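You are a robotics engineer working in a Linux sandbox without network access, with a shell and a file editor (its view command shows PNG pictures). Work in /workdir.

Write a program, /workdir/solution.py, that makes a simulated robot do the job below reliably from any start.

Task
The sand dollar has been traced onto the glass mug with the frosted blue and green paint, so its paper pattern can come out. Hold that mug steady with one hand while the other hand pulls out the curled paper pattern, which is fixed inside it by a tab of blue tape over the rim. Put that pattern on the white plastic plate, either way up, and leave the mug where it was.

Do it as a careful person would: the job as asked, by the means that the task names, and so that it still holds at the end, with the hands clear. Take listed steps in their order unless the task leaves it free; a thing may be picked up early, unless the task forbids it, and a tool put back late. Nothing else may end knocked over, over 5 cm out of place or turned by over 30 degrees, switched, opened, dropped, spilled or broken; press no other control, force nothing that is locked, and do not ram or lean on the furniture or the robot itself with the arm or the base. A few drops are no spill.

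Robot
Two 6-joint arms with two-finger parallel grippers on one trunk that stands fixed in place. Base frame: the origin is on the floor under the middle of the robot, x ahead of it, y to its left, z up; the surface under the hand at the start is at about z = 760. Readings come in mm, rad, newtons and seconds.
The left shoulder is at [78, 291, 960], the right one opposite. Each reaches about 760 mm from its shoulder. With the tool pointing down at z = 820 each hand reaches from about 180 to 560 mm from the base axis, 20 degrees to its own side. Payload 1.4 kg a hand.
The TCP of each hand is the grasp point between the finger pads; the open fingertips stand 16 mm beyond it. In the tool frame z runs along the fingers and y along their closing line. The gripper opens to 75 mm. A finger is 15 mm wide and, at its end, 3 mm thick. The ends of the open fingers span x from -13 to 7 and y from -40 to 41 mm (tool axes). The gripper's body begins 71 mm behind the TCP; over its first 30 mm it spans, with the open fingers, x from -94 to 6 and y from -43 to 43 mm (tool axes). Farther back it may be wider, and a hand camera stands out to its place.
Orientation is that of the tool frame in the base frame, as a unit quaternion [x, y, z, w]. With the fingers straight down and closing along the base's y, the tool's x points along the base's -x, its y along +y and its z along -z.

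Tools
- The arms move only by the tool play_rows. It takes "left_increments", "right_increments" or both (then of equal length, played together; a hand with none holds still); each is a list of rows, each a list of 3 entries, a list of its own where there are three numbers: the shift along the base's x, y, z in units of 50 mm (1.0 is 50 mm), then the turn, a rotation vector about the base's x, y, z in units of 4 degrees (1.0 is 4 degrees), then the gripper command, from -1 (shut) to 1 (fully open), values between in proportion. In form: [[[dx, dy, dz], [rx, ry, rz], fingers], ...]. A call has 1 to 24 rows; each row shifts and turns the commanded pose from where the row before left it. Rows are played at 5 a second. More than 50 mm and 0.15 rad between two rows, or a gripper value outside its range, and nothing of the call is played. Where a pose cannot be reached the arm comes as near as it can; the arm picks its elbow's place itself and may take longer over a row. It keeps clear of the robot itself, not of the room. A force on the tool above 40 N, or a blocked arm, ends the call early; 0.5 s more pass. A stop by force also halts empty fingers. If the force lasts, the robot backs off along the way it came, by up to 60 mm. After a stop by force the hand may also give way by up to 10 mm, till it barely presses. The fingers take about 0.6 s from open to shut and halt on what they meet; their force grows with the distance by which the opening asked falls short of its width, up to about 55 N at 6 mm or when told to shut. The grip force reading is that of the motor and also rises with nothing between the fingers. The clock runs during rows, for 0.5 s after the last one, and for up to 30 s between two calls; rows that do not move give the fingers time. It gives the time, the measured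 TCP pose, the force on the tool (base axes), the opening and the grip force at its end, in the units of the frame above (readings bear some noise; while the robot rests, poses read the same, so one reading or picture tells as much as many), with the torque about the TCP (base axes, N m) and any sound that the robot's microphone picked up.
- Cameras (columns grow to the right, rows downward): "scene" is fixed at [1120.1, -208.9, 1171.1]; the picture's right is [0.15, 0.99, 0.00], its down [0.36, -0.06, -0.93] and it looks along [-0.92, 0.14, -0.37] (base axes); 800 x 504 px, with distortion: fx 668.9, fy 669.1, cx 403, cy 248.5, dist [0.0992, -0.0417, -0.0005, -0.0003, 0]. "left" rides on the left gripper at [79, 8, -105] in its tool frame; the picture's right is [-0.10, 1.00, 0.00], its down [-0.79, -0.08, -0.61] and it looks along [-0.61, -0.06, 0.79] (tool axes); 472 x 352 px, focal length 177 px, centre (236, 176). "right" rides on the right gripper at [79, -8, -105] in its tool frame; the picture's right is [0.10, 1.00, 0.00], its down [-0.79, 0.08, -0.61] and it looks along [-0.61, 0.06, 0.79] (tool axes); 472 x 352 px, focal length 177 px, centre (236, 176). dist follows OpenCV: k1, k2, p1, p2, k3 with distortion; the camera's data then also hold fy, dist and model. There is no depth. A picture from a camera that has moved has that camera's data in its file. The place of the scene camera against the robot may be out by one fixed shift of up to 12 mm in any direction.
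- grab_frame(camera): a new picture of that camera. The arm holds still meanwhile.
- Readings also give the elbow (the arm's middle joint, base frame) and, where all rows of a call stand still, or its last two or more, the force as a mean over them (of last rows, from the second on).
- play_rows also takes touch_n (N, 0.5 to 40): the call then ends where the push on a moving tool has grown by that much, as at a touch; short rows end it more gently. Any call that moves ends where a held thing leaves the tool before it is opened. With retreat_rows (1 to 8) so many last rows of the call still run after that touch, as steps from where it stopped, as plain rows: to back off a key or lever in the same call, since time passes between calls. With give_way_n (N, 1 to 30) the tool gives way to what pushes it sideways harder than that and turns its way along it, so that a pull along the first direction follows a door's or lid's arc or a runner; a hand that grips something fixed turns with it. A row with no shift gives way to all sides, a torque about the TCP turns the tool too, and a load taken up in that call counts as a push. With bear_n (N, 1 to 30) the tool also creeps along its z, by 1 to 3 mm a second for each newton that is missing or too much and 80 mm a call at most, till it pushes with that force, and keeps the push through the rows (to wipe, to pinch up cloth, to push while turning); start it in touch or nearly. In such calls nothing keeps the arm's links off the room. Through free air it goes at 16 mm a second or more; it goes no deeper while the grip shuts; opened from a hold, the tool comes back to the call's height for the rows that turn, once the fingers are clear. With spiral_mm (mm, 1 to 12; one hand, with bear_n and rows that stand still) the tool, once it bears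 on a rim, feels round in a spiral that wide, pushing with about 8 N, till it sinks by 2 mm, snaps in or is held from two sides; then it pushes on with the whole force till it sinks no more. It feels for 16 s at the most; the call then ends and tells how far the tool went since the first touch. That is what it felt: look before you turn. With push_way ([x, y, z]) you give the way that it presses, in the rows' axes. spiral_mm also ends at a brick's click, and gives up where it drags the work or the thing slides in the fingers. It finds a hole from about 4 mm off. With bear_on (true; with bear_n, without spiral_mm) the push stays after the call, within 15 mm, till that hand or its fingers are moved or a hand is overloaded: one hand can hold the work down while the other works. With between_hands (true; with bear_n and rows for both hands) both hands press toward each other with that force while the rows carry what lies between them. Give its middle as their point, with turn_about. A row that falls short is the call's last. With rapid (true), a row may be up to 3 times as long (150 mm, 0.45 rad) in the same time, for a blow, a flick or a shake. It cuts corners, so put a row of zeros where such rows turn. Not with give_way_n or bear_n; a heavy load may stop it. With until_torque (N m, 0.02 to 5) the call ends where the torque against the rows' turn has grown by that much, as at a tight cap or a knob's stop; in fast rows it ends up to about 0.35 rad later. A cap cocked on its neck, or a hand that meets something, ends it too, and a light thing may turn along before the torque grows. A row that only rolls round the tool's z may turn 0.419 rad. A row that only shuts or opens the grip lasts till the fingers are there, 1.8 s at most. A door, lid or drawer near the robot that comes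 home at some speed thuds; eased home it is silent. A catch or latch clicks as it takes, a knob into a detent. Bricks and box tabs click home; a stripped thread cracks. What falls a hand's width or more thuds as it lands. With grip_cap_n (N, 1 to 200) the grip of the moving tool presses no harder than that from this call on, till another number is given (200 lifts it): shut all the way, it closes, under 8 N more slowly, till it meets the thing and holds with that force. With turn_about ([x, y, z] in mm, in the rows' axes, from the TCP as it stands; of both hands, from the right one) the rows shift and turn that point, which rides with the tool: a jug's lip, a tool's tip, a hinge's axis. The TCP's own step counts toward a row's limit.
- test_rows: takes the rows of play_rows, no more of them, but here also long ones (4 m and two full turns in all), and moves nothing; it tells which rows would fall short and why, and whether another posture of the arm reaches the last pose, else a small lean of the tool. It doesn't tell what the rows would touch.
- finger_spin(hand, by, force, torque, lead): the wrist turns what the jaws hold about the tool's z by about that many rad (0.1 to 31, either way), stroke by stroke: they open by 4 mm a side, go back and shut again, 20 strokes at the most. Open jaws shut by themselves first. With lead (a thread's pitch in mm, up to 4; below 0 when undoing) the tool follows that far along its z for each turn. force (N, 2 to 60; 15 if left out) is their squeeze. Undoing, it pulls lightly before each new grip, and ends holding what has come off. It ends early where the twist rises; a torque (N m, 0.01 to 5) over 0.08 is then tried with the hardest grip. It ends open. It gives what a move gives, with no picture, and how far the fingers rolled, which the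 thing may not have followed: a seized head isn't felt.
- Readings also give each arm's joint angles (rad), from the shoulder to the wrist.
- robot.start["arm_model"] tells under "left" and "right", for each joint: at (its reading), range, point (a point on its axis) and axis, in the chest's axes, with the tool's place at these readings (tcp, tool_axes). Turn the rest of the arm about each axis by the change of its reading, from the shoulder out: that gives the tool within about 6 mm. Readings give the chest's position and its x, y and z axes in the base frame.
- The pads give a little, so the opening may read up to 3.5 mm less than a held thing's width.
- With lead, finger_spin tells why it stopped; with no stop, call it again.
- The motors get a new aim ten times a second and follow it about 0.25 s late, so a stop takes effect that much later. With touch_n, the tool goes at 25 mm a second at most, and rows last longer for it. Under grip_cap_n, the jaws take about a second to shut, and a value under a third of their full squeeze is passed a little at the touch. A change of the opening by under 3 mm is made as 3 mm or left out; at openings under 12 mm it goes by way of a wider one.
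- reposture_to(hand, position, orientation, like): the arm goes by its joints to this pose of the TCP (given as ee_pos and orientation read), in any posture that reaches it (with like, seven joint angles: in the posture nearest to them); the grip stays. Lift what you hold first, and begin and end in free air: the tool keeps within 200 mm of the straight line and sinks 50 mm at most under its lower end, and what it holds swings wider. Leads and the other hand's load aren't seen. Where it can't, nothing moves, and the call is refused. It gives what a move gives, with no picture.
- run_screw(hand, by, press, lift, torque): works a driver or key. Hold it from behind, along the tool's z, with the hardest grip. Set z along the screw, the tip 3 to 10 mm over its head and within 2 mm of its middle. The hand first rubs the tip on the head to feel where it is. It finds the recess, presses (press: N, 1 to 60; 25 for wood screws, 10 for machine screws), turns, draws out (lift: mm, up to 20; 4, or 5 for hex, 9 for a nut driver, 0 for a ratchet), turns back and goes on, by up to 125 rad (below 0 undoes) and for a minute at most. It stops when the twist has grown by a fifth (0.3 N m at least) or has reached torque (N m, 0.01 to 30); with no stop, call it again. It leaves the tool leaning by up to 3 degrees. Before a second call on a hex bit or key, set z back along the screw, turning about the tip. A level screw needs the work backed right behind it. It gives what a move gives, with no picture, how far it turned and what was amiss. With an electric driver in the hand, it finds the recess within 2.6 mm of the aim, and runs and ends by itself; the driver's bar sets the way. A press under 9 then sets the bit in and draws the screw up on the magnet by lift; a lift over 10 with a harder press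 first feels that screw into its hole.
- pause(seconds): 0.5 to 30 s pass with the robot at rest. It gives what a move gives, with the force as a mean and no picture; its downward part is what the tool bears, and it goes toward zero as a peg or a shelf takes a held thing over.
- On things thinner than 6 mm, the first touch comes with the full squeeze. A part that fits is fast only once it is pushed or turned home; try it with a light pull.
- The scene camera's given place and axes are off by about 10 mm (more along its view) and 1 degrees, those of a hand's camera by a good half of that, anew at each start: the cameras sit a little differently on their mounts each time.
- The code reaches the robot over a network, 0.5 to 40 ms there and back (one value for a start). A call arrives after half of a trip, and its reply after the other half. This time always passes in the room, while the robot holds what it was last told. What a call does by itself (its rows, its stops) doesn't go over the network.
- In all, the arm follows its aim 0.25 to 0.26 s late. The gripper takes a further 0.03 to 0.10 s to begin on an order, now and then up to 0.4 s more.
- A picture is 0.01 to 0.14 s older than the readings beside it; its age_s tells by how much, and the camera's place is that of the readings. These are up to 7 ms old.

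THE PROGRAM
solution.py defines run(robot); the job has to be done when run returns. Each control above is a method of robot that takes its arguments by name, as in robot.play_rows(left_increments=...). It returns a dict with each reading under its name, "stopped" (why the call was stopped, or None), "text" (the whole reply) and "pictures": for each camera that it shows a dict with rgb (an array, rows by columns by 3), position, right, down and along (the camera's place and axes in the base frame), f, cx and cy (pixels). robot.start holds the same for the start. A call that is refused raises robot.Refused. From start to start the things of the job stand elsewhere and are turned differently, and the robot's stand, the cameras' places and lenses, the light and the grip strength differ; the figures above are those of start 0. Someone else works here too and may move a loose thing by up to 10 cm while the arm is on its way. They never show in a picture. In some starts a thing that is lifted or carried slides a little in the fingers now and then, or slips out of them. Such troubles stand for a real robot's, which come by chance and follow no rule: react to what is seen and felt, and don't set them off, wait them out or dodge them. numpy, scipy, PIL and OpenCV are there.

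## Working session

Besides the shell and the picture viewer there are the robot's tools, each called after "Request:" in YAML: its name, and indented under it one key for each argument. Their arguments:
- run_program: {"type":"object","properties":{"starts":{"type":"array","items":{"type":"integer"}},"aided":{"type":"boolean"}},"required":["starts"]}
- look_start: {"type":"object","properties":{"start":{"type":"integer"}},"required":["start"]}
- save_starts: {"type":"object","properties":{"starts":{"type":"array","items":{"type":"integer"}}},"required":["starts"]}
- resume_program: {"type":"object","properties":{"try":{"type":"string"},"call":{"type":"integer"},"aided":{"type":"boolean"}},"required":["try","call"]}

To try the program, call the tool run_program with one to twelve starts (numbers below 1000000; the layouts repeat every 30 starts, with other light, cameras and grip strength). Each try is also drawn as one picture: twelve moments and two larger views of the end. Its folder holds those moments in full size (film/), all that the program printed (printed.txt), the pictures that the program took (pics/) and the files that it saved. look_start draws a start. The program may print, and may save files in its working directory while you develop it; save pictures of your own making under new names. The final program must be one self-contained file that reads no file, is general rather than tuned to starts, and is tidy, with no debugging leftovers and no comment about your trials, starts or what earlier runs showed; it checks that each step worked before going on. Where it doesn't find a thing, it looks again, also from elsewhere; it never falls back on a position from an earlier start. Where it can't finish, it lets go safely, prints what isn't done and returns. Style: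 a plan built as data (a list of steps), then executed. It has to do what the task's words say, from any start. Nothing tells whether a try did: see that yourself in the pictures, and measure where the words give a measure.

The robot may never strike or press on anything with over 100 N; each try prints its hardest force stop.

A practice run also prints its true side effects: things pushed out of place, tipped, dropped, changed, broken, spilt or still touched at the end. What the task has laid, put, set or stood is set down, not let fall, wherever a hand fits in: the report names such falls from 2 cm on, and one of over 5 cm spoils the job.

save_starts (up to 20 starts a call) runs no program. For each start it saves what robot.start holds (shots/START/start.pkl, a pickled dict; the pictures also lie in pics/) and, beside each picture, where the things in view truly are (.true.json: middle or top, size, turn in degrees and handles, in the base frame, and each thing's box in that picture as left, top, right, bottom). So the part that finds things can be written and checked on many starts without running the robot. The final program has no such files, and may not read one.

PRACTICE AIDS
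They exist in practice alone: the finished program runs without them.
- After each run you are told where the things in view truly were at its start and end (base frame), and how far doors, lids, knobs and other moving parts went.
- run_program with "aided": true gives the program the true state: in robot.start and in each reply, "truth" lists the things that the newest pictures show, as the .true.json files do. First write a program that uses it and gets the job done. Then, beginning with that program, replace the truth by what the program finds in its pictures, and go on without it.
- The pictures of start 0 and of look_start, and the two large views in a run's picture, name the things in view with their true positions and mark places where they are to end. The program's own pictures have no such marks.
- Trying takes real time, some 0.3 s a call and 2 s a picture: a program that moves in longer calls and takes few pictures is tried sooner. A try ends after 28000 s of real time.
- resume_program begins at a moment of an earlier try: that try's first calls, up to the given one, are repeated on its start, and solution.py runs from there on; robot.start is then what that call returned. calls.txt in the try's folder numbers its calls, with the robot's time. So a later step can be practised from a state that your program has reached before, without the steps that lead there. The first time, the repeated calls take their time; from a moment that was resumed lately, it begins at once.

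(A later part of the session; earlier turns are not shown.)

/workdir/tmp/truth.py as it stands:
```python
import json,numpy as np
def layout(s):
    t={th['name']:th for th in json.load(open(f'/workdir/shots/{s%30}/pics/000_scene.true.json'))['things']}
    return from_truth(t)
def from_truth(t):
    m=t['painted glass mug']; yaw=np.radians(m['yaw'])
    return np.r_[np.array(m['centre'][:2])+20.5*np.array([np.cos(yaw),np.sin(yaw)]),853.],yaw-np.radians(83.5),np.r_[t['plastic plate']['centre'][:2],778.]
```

View /workdir/tmp/z.png

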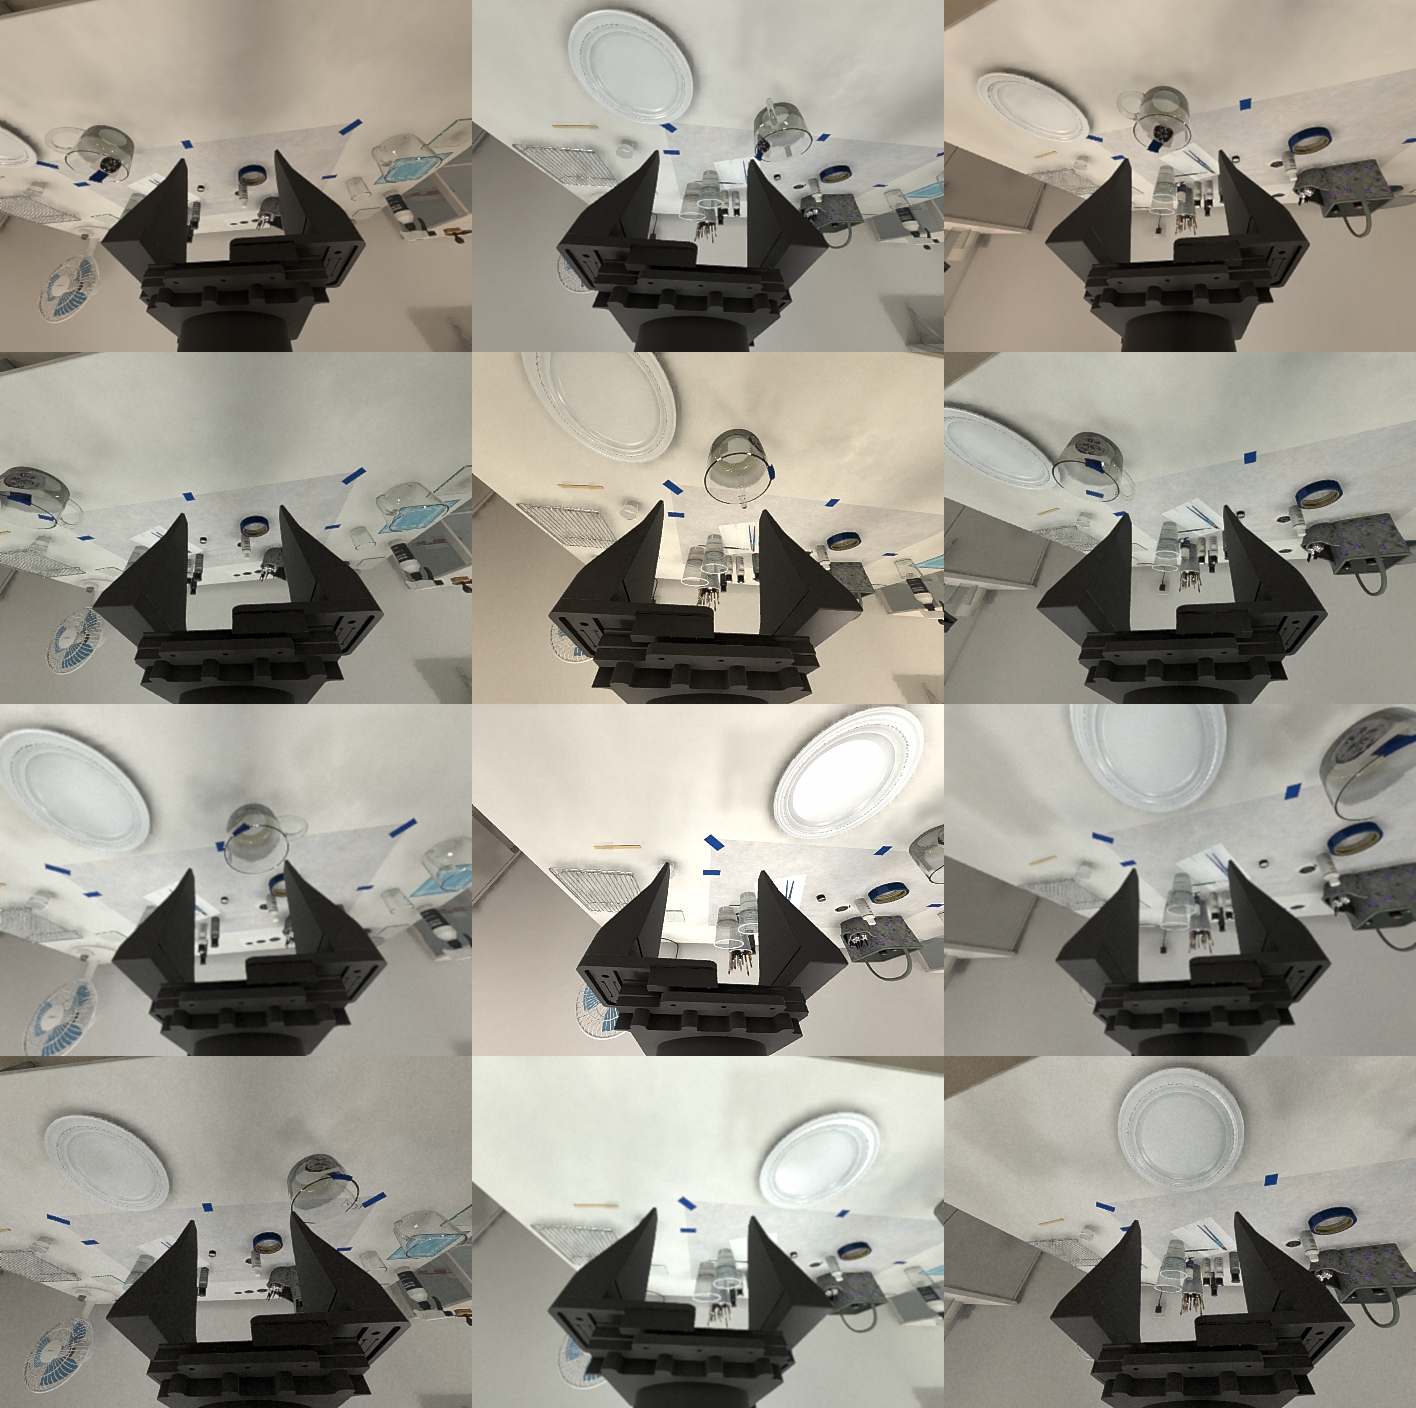

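```bash
cd /workdir; mkdir -p src; cat > src/a_head.py <<'E'
"""Pull the taped paper pattern out of the painted glass mug and lay it on the plate.

One hand pinches the mug's wall, the other pinches the tab of tape across the rim and draws the pattern up.
All places come from the hand cameras. Lengths are in mm and angles in rad, in the base frame unless named otherwise.
"""
import math
from collections import namedtuple

import cv2
import numpy as np
from scipy.ndimage import map_coordinates
from scipy.optimize import least_squares
from scipy.spatial.transform import Rotation

UP = np.array([0.0, 0.0, 1.0])
SIDE = {'left': 1.0, 'right': -1.0}
OTHER = {'left': 'right', 'right': 'left'}

# The things' own measures.
TABLE_Z = 760.0
RIM_R, RIM_Z = 54.5, 853.0
TAB_R, TAB_THICKNESS = 56.3, 10.6
HANDLE_FROM_TAB = math.radians(-96.5)
PLATE_R, PLATE_RIM_Z, PLATE_FLOOR_Z = 104.0, 777.0, 764.0


def dot(a, b):
    return (a * b).sum(-1)


def unit(v):
    return v / np.linalg.norm(v, axis=-1, keepdims=True)


def turn(rotvec):
    return Rotation.from_rotvec(rotvec).as_matrix()


def turn_between(start, end):
    return Rotation.from_matrix(end @ start.T).as_rotvec()


def bearing(angle):
    return np.array([math.cos(angle), math.sin(angle), 0.0])


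def wrapped(angle):
    return (angle + math.pi) % (2 * math.pi) - math.pi


def apart(a, b):
    """The distance between two places as seen from above."""
    return float(np.linalg.norm((a - b)[:2]))


def tilt_to(normal):
    """The least turn that takes the vertical to a normal."""
    return turn(np.cross(UP, normal) / max(np.sinc(math.acos(min(normal[2], 1.0)) / math.pi), 1e-6))


def circle(centre, radius, normal=UP, count=72):
    t = np.arange(count) * 2 * math.pi / count
    return centre + radius * np.c_[np.cos(t), np.sin(t), 0 * t] @ tilt_to(normal).T
E
cat > src/b_vision.py <<'E'


# ------------------------------------------------------------------ seeing

# A finger's outline as its camera sees it, in the tool frame, with y counted from the pad.
FINGER_OUTER = np.array([[6, 2.59, 14], [6, 3.17, 11], [6, 3.88, 7], [6, 4.61, 3], [6, 5.33, -1], [6, 6.22, -6],
                         [6, 7.53, -12], [6, 10.83, -20], [6, 14.21, -28], [6, 17.6, -36], [6, 20.98, -44]])
FINGER_INNER = np.array([[-4.84, 0, 15], [-8.13, 0, 12], [-11.65, 0, 8], [-16.01, 0, 3], [-21.12, 0.19, -3],
                         [-27.0, 0.5, -10], [-33.68, 0.88, -18], [-40.49, 1.28, -26]])
FINGER_TIP = np.array([[5.5, 1.5, 16], [4, 2, 8]])

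Ring = namedtuple('Ring', 'centre normal support')
Mug = namedtuple('Mug', 'centre normal tab')


def nominal_mount(hand):
    """The hand camera's place and axes in the tool frame, as built."""
    s = SIDE[hand]
    axes = np.array([[-0.0975 * s, 0.9952, 0], [-0.7868, -0.0769 * s, -0.6123], [-0.6094, -0.06 * s, 0.7906]]).T
    return np.array([79.0, 8 * s, -105.0]), Rotation.from_matrix(axes).as_matrix()


def sample(image, uv, order=1):
    return map_coordinates(image, [uv[..., 1], uv[..., 0]], order=order, mode='nearest')


def blur(image, sigma):
    return cv2.GaussianBlur(image, (0, 0), sigma)


class View:
    """A hand camera's picture, with the camera's place and axes (columns: right, down, along) in some frame."""

    def __init__(self, picture, place, axes):
        self.rgb = picture['rgb'].astype(np.float32)
        self.grey = self.rgb.mean(2)
        self.place, self.axes = place, axes
        self.f, self.middle = picture['f'], np.array([picture['cx'], picture['cy']]) - 0.5
        self.free = np.ones(self.grey.shape, np.float32)
        red, green, blue = cv2.split(blur(self.rgb, 0.6))
        self.blue = (((blue - red) / (blue + red + 12) > 0.24) & (blue > 1.18 * green + 2)).astype(np.float32)

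    def project(self, points, shift=0.0, tilt=np.eye(3)):
        seen = (points - self.place - shift) @ tilt @ self.axes
        return seen[..., :2] / np.maximum(seen[..., 2:], 1.0) * self.f + self.middle

    def on_plane(self, uv, point, normal=UP):
        xy = (uv - self.middle) / self.f
        rays = np.concatenate([xy, np.ones_like(xy[..., :1])], -1) @ self.axes.T
        return self.place + rays * (((point - self.place) @ normal) / (rays @ normal))[..., None]

    def shows(self, uv):
        return map_coordinates(self.free, [uv[..., 1], uv[..., 0]], order=0, cval=0.0) > 0.5

    def scale_at(self, point):
        return self.f / np.linalg.norm(point - self.place)

    def dark_lines(self, scale):
        """How much darker than its surroundings each pixel of a line as thin as the rim is."""
        smooth, size = blur(self.grey, 0.7), int(6 * scale) * 2 + 3
        ground = cv2.morphologyEx(smooth, cv2.MORPH_CLOSE, cv2.getStructuringElement(cv2.MORPH_ELLIPSE, (size, size)))
        return (ground - smooth) / (ground + 25)

    def plan_view(self, image, low, high, z, step):
        """An image redrawn from above on a level plane: the grid's places, its values, and where they are seen."""
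        x, y = np.meshgrid(np.arange(low[0], high[0], step), np.arange(low[1], high[1], step))
        places = np.stack([x, y, np.full_like(x, z)], -1)
        uv = self.project(places)
        return places, sample(image, uv), self.shows(uv).astype(np.float32)


def on_finger(points, side, width):
    return (points + [0, width / 2, 0]) * [1, side, 1]


def calibrate_mount(view, width):
    """The camera's true place and axes in the tool frame, from the fingers' outline, and the share of it that fits."""
    edges = [on_finger(part, side, width) for side in (-1, 1) for part in (FINGER_OUTER, FINGER_INNER)]
    tips = [on_finger(FINGER_TIP, side, width) for side in (-1, 1)]
    points = np.vstack(edges + [tip[:1] for tip in tips])
    outward = [unit(np.gradient(view.project(edge), axis=0))[:, ::-1] * [way, -way] for edge, way in zip(edges, (-1, 1, 1, -1))]
    outward = np.vstack(outward + [unit(-np.diff(view.project(tip), axis=0)) for tip in tips])
    level = np.log(blur(view.grey, 1.2) + 20)
    steps = np.arange(-18, 18.1, 1.3)
    shifts = np.stack(np.meshgrid(steps, steps, steps), -1).reshape(-1, 1, 3)
    uv = view.project(points, shifts)
    contrast = np.minimum(sample(level, uv + 2 * outward) - sample(level, uv - 1.5 * outward), 0.8).mean(1)
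    x = np.r_[shifts[contrast.argmax(), 0], 0, 0, 0]
    spread = np.array([5, 5, 6, 0.005, 0.005, 0.005])
    for reach in (3.5, 2.5, 2.0):
        lines = view.project(points, x[:3], turn(x[3:]))[:, None] + np.arange(-reach, reach, 0.1)[:, None] * outward[:, None]
        slope = np.gradient(sample(blur(view.grey, 0.6), lines, 3), 0.1, axis=1)
        found, strong = lines[np.arange(len(lines)), slope.argmax(1)], slope.max(1) > 8
        fit = least_squares(
            lambda v: np.r_[dot(view.project(points, v[:3], turn(v[3:])) - found, outward) * strong / 0.25, v / spread],
            x, loss='cauchy', f_scale=1.5, x_scale=spread)
        x = fit.x
    return view.place + x[:3], turn(x[3:]) @ view.axes, np.mean(strong & (np.abs(fit.fun[:len(points)]) < 2.5))


def clear_of_hand(view, width):
    """Where the hand's own fingers and body leave the picture free; the view is given in the tool frame."""
    covered = np.zeros(view.grey.shape, np.uint8)
    finger = np.vstack([FINGER_TIP[:1], FINGER_OUTER, [[6, 27, -70], [6, 0, -70], [-94, 0, -64]], FINGER_INNER[::-1]])
    for side in (-1, 1):
        cv2.fillPoly(covered, [np.round(view.project(on_finger(finger, side, width))).astype(np.int32)], 1)
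    half = max(width / 2 + 28, 45)
    body = np.array([[x, y, z] for x in (-94, 6) for y in (-half, half) for z in (-62, -130)], float)
    cv2.fillConvexPoly(covered, cv2.convexHull(np.round(view.project(body)).astype(np.int32)), 1)
    return 1.0 - cv2.dilate(covered, np.ones((5, 5), np.uint8)).astype(np.float32)


def ring_votes(places, seen, evidence, radii, step, most):
    """The likeliest middles (place, radius, score) of level rings, given the evidence for a ring's piece by direction."""
    angles = np.arange(40) * 2 * math.pi / 40
    pieces = [(evidence(math.cos(a), math.sin(a)) * seen).astype(np.float32) for a in angles]
    scores = np.zeros((len(radii),) + seen.shape, np.float32)
    for score, radius in zip(scores, radii):
        for angle, piece in zip(angles, pieces):
            move = np.array([[1, 0, -radius / step * math.cos(angle)], [0, 1, -radius / step * math.sin(angle)]])
            score += cv2.warpAffine(piece, move, seen.shape[::-1]) / len(angles)
    best, found = scores.max(0), []
    for _ in range(most):
        row, column = np.unravel_index(best.argmax(), best.shape)
        found.append((places[row, column], radii[scores[:, row, column].argmax()], float(best[row, column])))
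        cv2.circle(best, (int(column), int(row)), int(14 / step), -1.0, -1)
    return found


def fit_ring(view, centre, radius, normal, evidence, floor, reaches, slack):
    """Fit a ring of known size to the strongest evidence along lines across it."""
    scale = max(view.scale_at(centre), 0.8)
    near_tape = cv2.dilate(view.blue, np.ones((5, 5), np.uint8))
    x = np.r_[centre, 0, 0]

    def drawn(v):
        return view.project(circle(v[:3], radius, turn([v[3], v[4], 0]) @ normal, 120))

    for reach in reaches:
        uv = drawn(x)
        across = unit(np.roll(uv, -1, 0) - np.roll(uv, 1, 0))[:, ::-1] * [1, -1]
        across *= np.sign(dot(across, uv - uv.mean(0)))[:, None]
        s = np.arange(-reach, reach, 0.1) * scale
        strength = evidence(uv[:, None] + s[:, None] * across[:, None], 0.1 * scale)
        best, peak = strength.argmax(1), strength.max(1)
        weight = np.maximum(strength - 0.6 * peak[:, None], 0) * (np.abs(s - s[best, None]) < 2.5 * scale)
        found = uv + across * (dot(weight, s) / (weight.sum(1) + 1e-9))[:, None]
        use = (peak > floor) & (best > 0) & (best < len(s) - 1) & view.shows(found) & (sample(near_tape, found) < 0.1)
        fit = least_squares(lambda v: np.r_[dot(drawn(v) - found, across) * use / 0.3, v[3:] / slack, (v[:3] - centre) / 40],
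                            x, loss='cauchy', f_scale=4 if reach > 4.5 else 1.5, x_scale=[1, 1, 1, 0.02, 0.02])
        x = fit.x
    return Ring(x[:3], turn([x[3], x[4], 0]) @ normal, float(np.mean(use & (np.abs(fit.fun[:120]) < 2.5))))


def fit_rim(view, centre, normal=UP, slack=0.06):
    scale = view.scale_at(centre)
    dark = blur(view.dark_lines(scale), max(0.5, 0.5 * scale))
    return fit_ring(view, centre, RIM_R, normal, lambda lines, _: sample(dark, lines, 3), 0.08, (6, 4, 3, 2.5), slack)


def rims_in(view, low, high):
    """The rings of the mug's size and height that a picture shows within a rectangle of the table, the best first."""
    level = np.log(blur(view.grey, 0.5) + 20)
    places, flat, seen = view.plan_view(level, np.subtract(low, 70), np.add(high, 70), RIM_Z, 2.0)
    gy, gx = np.gradient(blur(flat, 1.3))
    (gxy, gxx), gyy = np.gradient(gx), np.gradient(gy, axis=0)

    def dark_line(c, s):
        across = gxx * c * c + 2 * gxy * c * s + gyy * s * s
        return np.clip(across - np.abs(gxx + gyy - across), 0, 0.015) / 0.015

    rings = []
    for place, radius, _ in ring_votes(places, seen, dark_line, np.arange(46, 65, 2.0), 2.0, 4):
        ring = fit_rim(view, view.place + (place - view.place) * RIM_R / radius)
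        if ring.support > 0.25 and ring.normal[2] > math.cos(0.2):
            rings.append(ring)
    return sorted(rings, key=lambda ring: -ring.support)


def tab_on(view, ring):
    """The bearing of the tab of blue tape on a rim, or None."""
    count = 720

    def blue_at(radius, height):
        uv = view.project(circle(ring.centre + height * ring.normal, radius, ring.normal, count))
        return sample(view.blue * view.free, uv)

    cover = np.mean([blue_at(radius, 4) for radius in (55, 56, 57)], 0) > 0.5
    beside = np.minimum(blue_at(70, 10), 1) * 0.5 + blue_at(45, 16) * 0.5
    first = int(np.argmin(cover))
    change = np.diff(np.r_[np.roll(cover, -first), False].astype(int))
    tabs = []
    for a, b in zip(np.nonzero(change > 0)[0] + 1 + first, np.nonzero(change < 0)[0] + 1 + first):
        length = (b - a) * 2 * math.pi / count * TAB_R
        if 19 < length < 42:
            tabs.append((abs(length - 28) / 10 + beside[np.arange(a, b) % count].mean() * 3, (a + b - 1) * math.pi / count))
    return min(tabs)[1] if tabs else None


def plates_in(view, low, high):
    """The discs of the plate's size that a picture shows within a rectangle of the table, the best first."""
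    level = np.log(blur(view.grey, 0.7) + 20)
    places, flat, seen = view.plan_view(level, np.subtract(low, 120), np.add(high, 120), PLATE_RIM_Z, 3.0)
    gy, gx = np.gradient(blur(flat, 0.9))

    def bright_inside(c, s):
        return np.clip(-(gx * c + gy * s) - 1.5 * np.abs(gy * c - gx * s), 0, 0.025) / 0.025

    def falling(lines, step):
        return -np.gradient(sample(level, lines, 3), step, axis=1)

    rings = []
    for place, radius, score in ring_votes(places, seen, bright_inside, np.arange(92, 118, 2.0), 3.0, 2):
        ring = fit_ring(view, view.place + (place - view.place) * PLATE_R / radius, PLATE_R, UP, falling, 0.015, (5, 3, 2), 0.05)
        if score > 0.25 and ring.support > 0.4 and ring.normal[2] > math.cos(0.2):
            rings.append(ring)
    return sorted(rings, key=lambda ring: -ring.support)
E
cat > tmp/det.py <<'E'
import sys,pickle,glob,time; sys.path.insert(0,'tmp')
exec(open('src/a_head.py').read()+open('src/b_vision.py').read())
from truth import *
np.set_printoptions(precision=0,suppress=True,linewidth=170)
def pose(r,h): return np.array(r[h+'_ee_pos'],float), Rotation.from_quat(r[h+'_orientation']).as_matrix()
def mk(pic,rd,h):
    C,A,g=calibrate_mount(View(pic,*nominal_mount(h)),rd[h+'_width']); p,R=pose(rd,h)
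    v=View(pic,p+R@C,R@A); v.free=clear_of_hand(View(pic,C,A),rd[h+'_width']); return v,p
def level(r,p): return p+tilt_to(r.normal).T@(r.centre-p)
def test(s,tag,pic,rd,h):
    mug,tab,plate=layout(s); v,p=mk(pic,rd,h); t=time.time()
    rs=rims_in(v,(270,-480),(660,560)); ps=plates_in(v,(260,-540),(660,300))
    f=lambda a:'-' if a is None else '%.0f'%math.degrees(wrapped(a-tab))
    print(s,tag,h[0],'vis %.1f'%v.shows(v.project(circle(mug,55))).mean(),*['%s %.2f t%s;'%(level(r,p)-mug,r.support,f(tab_on(v,r))) for r in rs[:2]],'| vis %.1f'%v.shows(v.project(circle(plate,104))).mean(),*['%s %.2f n%s;'%(level(r,p)-plate,r.support,np.degrees(r.normal[:2])) for r in ps[:1]])
if __name__=='__main__':
  for s in (2,8,12,15,17,19,20,26):
    for tag,c,r,rd in pickle.load(open(f'runs/007_start{s}/log.pkl','rb')): test(s,tag,r['pictures'][c],rd,c)
  for s in range(0,30,2):
    d=pickle.load(open(f'shots/{s}/start.pkl','rb'))
    for h in SIDE: test(s,'s',d['pictures'][h],d,h)
E
time python3 tmp/det.py
```

```text
2 a l vis 1.0 [11.  6. -4.] 0.64 t-; | vis 0.3
2 a r vis 0.8 [  7.   3. -22.] 0.55 t-4; [-168. -253.   48.] 0.37 t-; | vis 1.0 [-1. -2. -5.] 0.94 n[6. 2.];
2 b l vis 1.0 [ 5.  8. -5.] 0.73 t-; [-135. -109.   69.] 0.46 t-; | vis 1.0 [10. 16. -9.] 0.78 n[2. 1.];
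2 b r vis 1.0 [  8.   9. -17.] 0.62 t-; [-149. -302.   52.] 0.37 t-; | vis 1.0 [-0.  2. -6.] 0.93 n[ 6. -1.];
8 a l vis 1.0 [ 8.  1. -3.] 0.70 t4; | vis 0.0
8 a r vis 1.0 [23. -4.  1.] 0.64 t-3; [ -78. -368.    4.] 0.41 t-; | vis 0.7 [-3.  5.  1.] 0.61 n[ 0. -1.];
8 b l vis 1.0 [ 3.  3. -3.] 0.91 t3; [ -78. -228.   65.] 0.39 t-; | vis 0.7 [ 13.  11. -11.] 0.58 n[2. 0.];
8 b r vis 0.0 [ -77. -415.    9.] 0.44 t-; | vis 0.7 [11. -4.  2.] 0.66 n[ 1. -2.];
12 a l vis 0.6 [26.  6. -3.] 0.33 t-; [-16.  37. -89.] 0.27 t153; | vis 0.0
12 a r vis 1.0 [ 3. -1. -2.] 0.81 t-0; | vis 0.7 [ 0.  4. -0.] 0.68 n[2. 0.];
12 b l vis 1.0 [13.  6. -3.] 0.67 t4; [-94.  -2.  42.] 0.40 t-; | vis 0.7 [ 40. -28. -41.] 0.58 n[4. 2.];
12 b r vis 1.0 [ 8. -2. -2.] 0.70 t-2; [ -92. -215.    1.] 0.56 t-; | vis 0.7 [2. 0. 1.] 0.72 n[ 1. -0.];
15 a l vis 1.0 [ 3.  3. -2.] 0.65 t3; [ -49. -195.   65.] 0.35 t-; | vis 0.5 [ 16. -42. -13.] 0.44 n[-2. -4.];
15 a r vis 0.6 [-2. -7.  3.] 0.47 t-; | vis 1.0 [-1. -0.  1.] 0.88 n[0. 0.];
15 b l vis 1.0 [1. 1. 0.] 0.78 t2; [ -56. -244.   64.] 0.43 t-; | vis 1.0 [ 0.  8. -1.] 0.69 n[ 0. -0.];
15 b r vis 0.0 [246.  74.   9.] 0.27 t-; | vis 1.0 [-4. -3. -2.] 0.86 n[-0. -0.];
17 a l vis 1.0 [ 3. -0.  3.] 0.70 t4; [-135. -173.   75.] 0.40 t-; | vis 0.8 [6. 5. 0.] 0.69 n[-3.  2.];
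17 a r vis 0.3 [-120. -355.    6.] 0.52 t-; [219.  75. -83.] 0.30 t-; | vis 1.0 [-3. -6.  1.] 0.99 n[-1.  0.];
17 b l vis 0.5 [ -7. -15.  19.] 0.37 t5; [214.  -1.  -8.] 0.30 t-15; | vis 0.6 [-1. -4. 10.] 0.66 n[-2.  5.];
17 b r vis 0.0 [-145. -473.   70.] 0.35 t-; [ 185. -752.  -10.] 0.29 t-; | vis 0.5 [-8. -9. 16.] 0.42 n[0. 3.];
19 a l vis 0.9 [5. 1. 3.] 0.64 t7; [5. 1. 3.] 0.63 t7; | vis 0.4
19 a r vis 1.0 [11. -3. -2.] 0.72 t-; [-101. -365.    2.] 0.31 t-; | vis 1.0 [-0. -3.  1.] 0.94 n[ 2. -2.];
19 b l vis 1.0 [ -3. -10.   9.] 0.72 t2; [ 48. -44. -26.] 0.40 t-; | vis 1.0 [ 24. -41.  16.] 0.60 n[ 1. -3.];
19 b r vis 0.2 [ 320.  183. -103.] 0.33 t-; | vis 1.0 [ 3. -6. -3.] 0.80 n[ 0. -3.];
20 a l vis 1.0 [ 4. -3.  1.] 0.53 t1; [ 4. -3.  1.] 0.52 t1; | vis 1.0 [-5.  3.  3.] 0.86 n[-3. -0.];
20 a r vis 0.0 [-114. -502.   67.] 0.42 t-; [ 226. -199.  -88.] 0.28 t5; | vis 1.0 [ 1. -7. -2.] 0.88 n[-2. -0.];
20 b l vis 0.0 [ -89. -384.    6.] 0.42 t-; [ 253. -145.  -15.] 0.26 t-; | vis 0.9 [-2. -5.  8.] 0.93 n[-3.  1.];
20 b r vis 0.0 [-122. -581.   77.] 0.42 t-; [-123. -581.   78.] 0.42 t-; | vis 0.7 [ 5. -6.  2.] 0.67 n[-1.  2.];
26 a l vis 0.4 [ 0. -1. -1.] 0.36 t-; [ 427.  260. -173.] 0.31 t-; | vis 0.0
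26 a r vis 0.4 [ 7. -0. -0.] 0.38 t-; | vis 0.7 [ 0. -0. -1.] 0.59 n[ 3. -0.];
26 b l vis 0.2 [  43. -152.   67.] 0.34 t-; | vis 0.8 [  3. -15.   9.] 0.46 n[ 2. -3.];
26 b r vis 0.0 [  45. -325.    4.] 0.33 t-; | vis 0.7
0 s l vis 0.8 [ 0. -1. -0.] 0.53 t-0; [-142. -156.   80.] 0.47 t-; | vis 1.0 [-11.  10.  -2.] 0.78 n[3. 1.];
0 s r vis 1.0 [-20.  12.   2.] 0.59 t5; | vis 0.9 [ 6. 12.  5.] 0.87 n[ 2. -1.];
2 s l vis 0.4 [   8.  -14. -154.] 0.29 t-; | vis 0.0
2 s r vis 0.0 [-218. -260.   57.] 0.44 t-; [-203. -265.   49.] 0.39 t-; | vis 0.5 [-7. -3.  1.] 0.57 n[5. 2.];
4 s l vis 1.0 [-2. -7. -0.] 0.66 t-; | vis 1.0 [-17.   4.  -1.] 0.87 n[2. 2.];
4 s r vis 0.5 [-147. -271.   72.] 0.54 t-; [-146. -272.   69.] 0.39 t-; | vis 0.9 [-13. -12.   0.] 0.77 n[4. 0.];
6 s l vis 0.9 [2. 4. 1.] 0.85 t-0; [ -65. -172.   59.] 0.46 t-; | vis 0.6 [-14.  10.  -8.] 0.62 n[3. 0.];
6 s r vis 1.0 [11. -2. -1.] 0.68 t-1; [ -42. -320.   11.] 0.45 t-; | vis 1.0 [-1.  2.  1.] 0.96 n[1. 2.];
8 s l vis 0.4 [-22.  88. -74.] 0.39 t-; [-11.  50. -33.] 0.36 t-; | vis 0.0
8 s r vis 1.0 [19. -4.  1.] 0.63 t-4; [ -84. -365.   -1.] 0.40 t-; | vis 0.9 [-7.  5. -2.] 0.93 n[0. 0.];
10 s l vis 1.0 [ 1. -7. -1.] 0.77 t-; [-118. -189.   66.] 0.37 t-; | vis 0.8 [ -2. -12.  -3.] 0.61 n[ 2. -1.];
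10 s r vis 0.5 [-11.   5.   1.] 0.41 t-; [207. 400.  -2.] 0.38 t-; | vis 0.6 [-2.  7. -3.] 0.63 n[ 0. -0.];
12 s l vis 0.4 [ 55.  28. -47.] 0.36 t-; [101. -80. -71.] 0.32 t-; | vis 0.0
12 s r vis 0.5 [ 12.  -1. -18.] 0.47 t-; | vis 0.9 [-1. -3.  4.] 0.87 n[ 2. -0.];
14 s l vis 0.0 | vis 0.0
14 s r vis 1.0 [ 7.  2. -3.] 0.68 t-1; | vis 0.9 [-4.  2.  3.] 0.88 n[-2. -1.];
16 s l vis 0.8 [-3. -9. -2.] 0.50 t0; [-114. -122.   86.] 0.42 t-; | vis 1.0 [-15.  -2.  -0.] 0.83 n[-1.  3.];
16 s r vis 0.2 | vis 0.9 [-1. -3.  3.] 0.81 n[3. 0.];
18 s l vis 0.1 | vis 0.0
18 s r vis 1.0 [ 3. -0. -2.] 0.62 t2; [ -57. -281.   52.] 0.43 t-; | vis 0.9 [-2. -1.  2.] 0.88 n[2. 0.];
20 s l vis 0.2 [-179. -265.   31.] 0.37 t-; | vis 0.6 [ 13. -16. -26.] 0.45 n[1. 1.];
20 s r vis 0.6 [-185. -387.   73.] 0.42 t-; [-197. -384.   79.] 0.37 t-; | vis 0.7 [-7.  5.  5.] 0.72 n[-2. -1.];
22 s l vis 0.2 [ 256.  -12. -129.] 0.28 t-; | vis 0.0
22 s r vis 0.5 | vis 0.8 [1. 4. 2.] 0.83 n[2. 1.];
24 s l vis 0.9 [-4. -1. -0.] 0.81 t-0; [ -57. -132.   55.] 0.36 t-; | vis 0.5 [-16.   9.  -2.] 0.42 n[2. 1.];
24 s r vis 0.7 [ -90. -262.   48.] 0.45 t-; [ 9. -4. -6.] 0.34 t-1; | vis 0.9 [-0. -5.  3.] 0.73 n[4. 1.];
26 s l vis 0.0 [ 413. -110. -111.] 0.28 t-; | vis 0.0
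26 s r vis 1.0 [ 6. -1. -2.] 0.61 t-1; [ -13. -280.   43.] 0.41 t-; | vis 0.9 [-5. -2.  1.] 0.82 n[3. 0.];
28 s l vis 0.0 | vis 0.0
28 s r vis 1.0 [-1. -0. -6.] 0.64 t2; | vis 0.9 [-2.  1.  1.] 0.81 n[1. 2.];
real	1m20.246s
user	1m25.376s
sys	0m8.971s
```

```bash
cd /workdir; cat > tmp/m.py <<'E'
exec(open('tmp/det.py').read().split("if __name__")[0])
items=[]
for s,i in ((2,0),(2,2),(19,1),(15,1)):
    tag,c,r,rd=pickle.load(open(f'runs/007_start{s}/log.pkl','rb'))[i]; items.append((r['pictures'][c],rd,c))
for s in (4,10):
    d=pickle.load(open(f'shots/{s}/start.pkl','rb')); items.append((d['pictures']['left'],d,'left'))
ims=[]
for pic,rd,h in items:
    v,p=mk(pic,rd,h); r=rims_in(v,(270,-480),(660,560))[0]; u=v.project(r.centre); k=4.
    M=np.array([[k,0,200-k*u[0]],[0,k,200-k*u[1]]]); im=cv2.warpAffine(pic['rgb'],M,(400,400),flags=cv2.INTER_CUBIC)
    bl=cv2.warpAffine(v.blue,M,(400,400),flags=cv2.INTER_NEAREST).astype(np.uint8); cs,_=cv2.findContours(bl,cv2.RETR_LIST,cv2.CHAIN_APPROX_NONE); cv2.drawContours(im,cs,-1,(255,255,0),1)
    for q in v.project(circle(r.centre+4*r.normal,56,r.normal)): cv2.circle(im,tuple(np.round(k*(q-u)+200).astype(int)),1,(255,0,0),-1)
    ims.append(im)
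cv2.imwrite('tmp/z.png',np.vstack([np.hstack(ims[:3]),np.hstack(ims[3:])])[:,:,::-1])
E
python3 tmp/m.py
```

```text
(no output)
```

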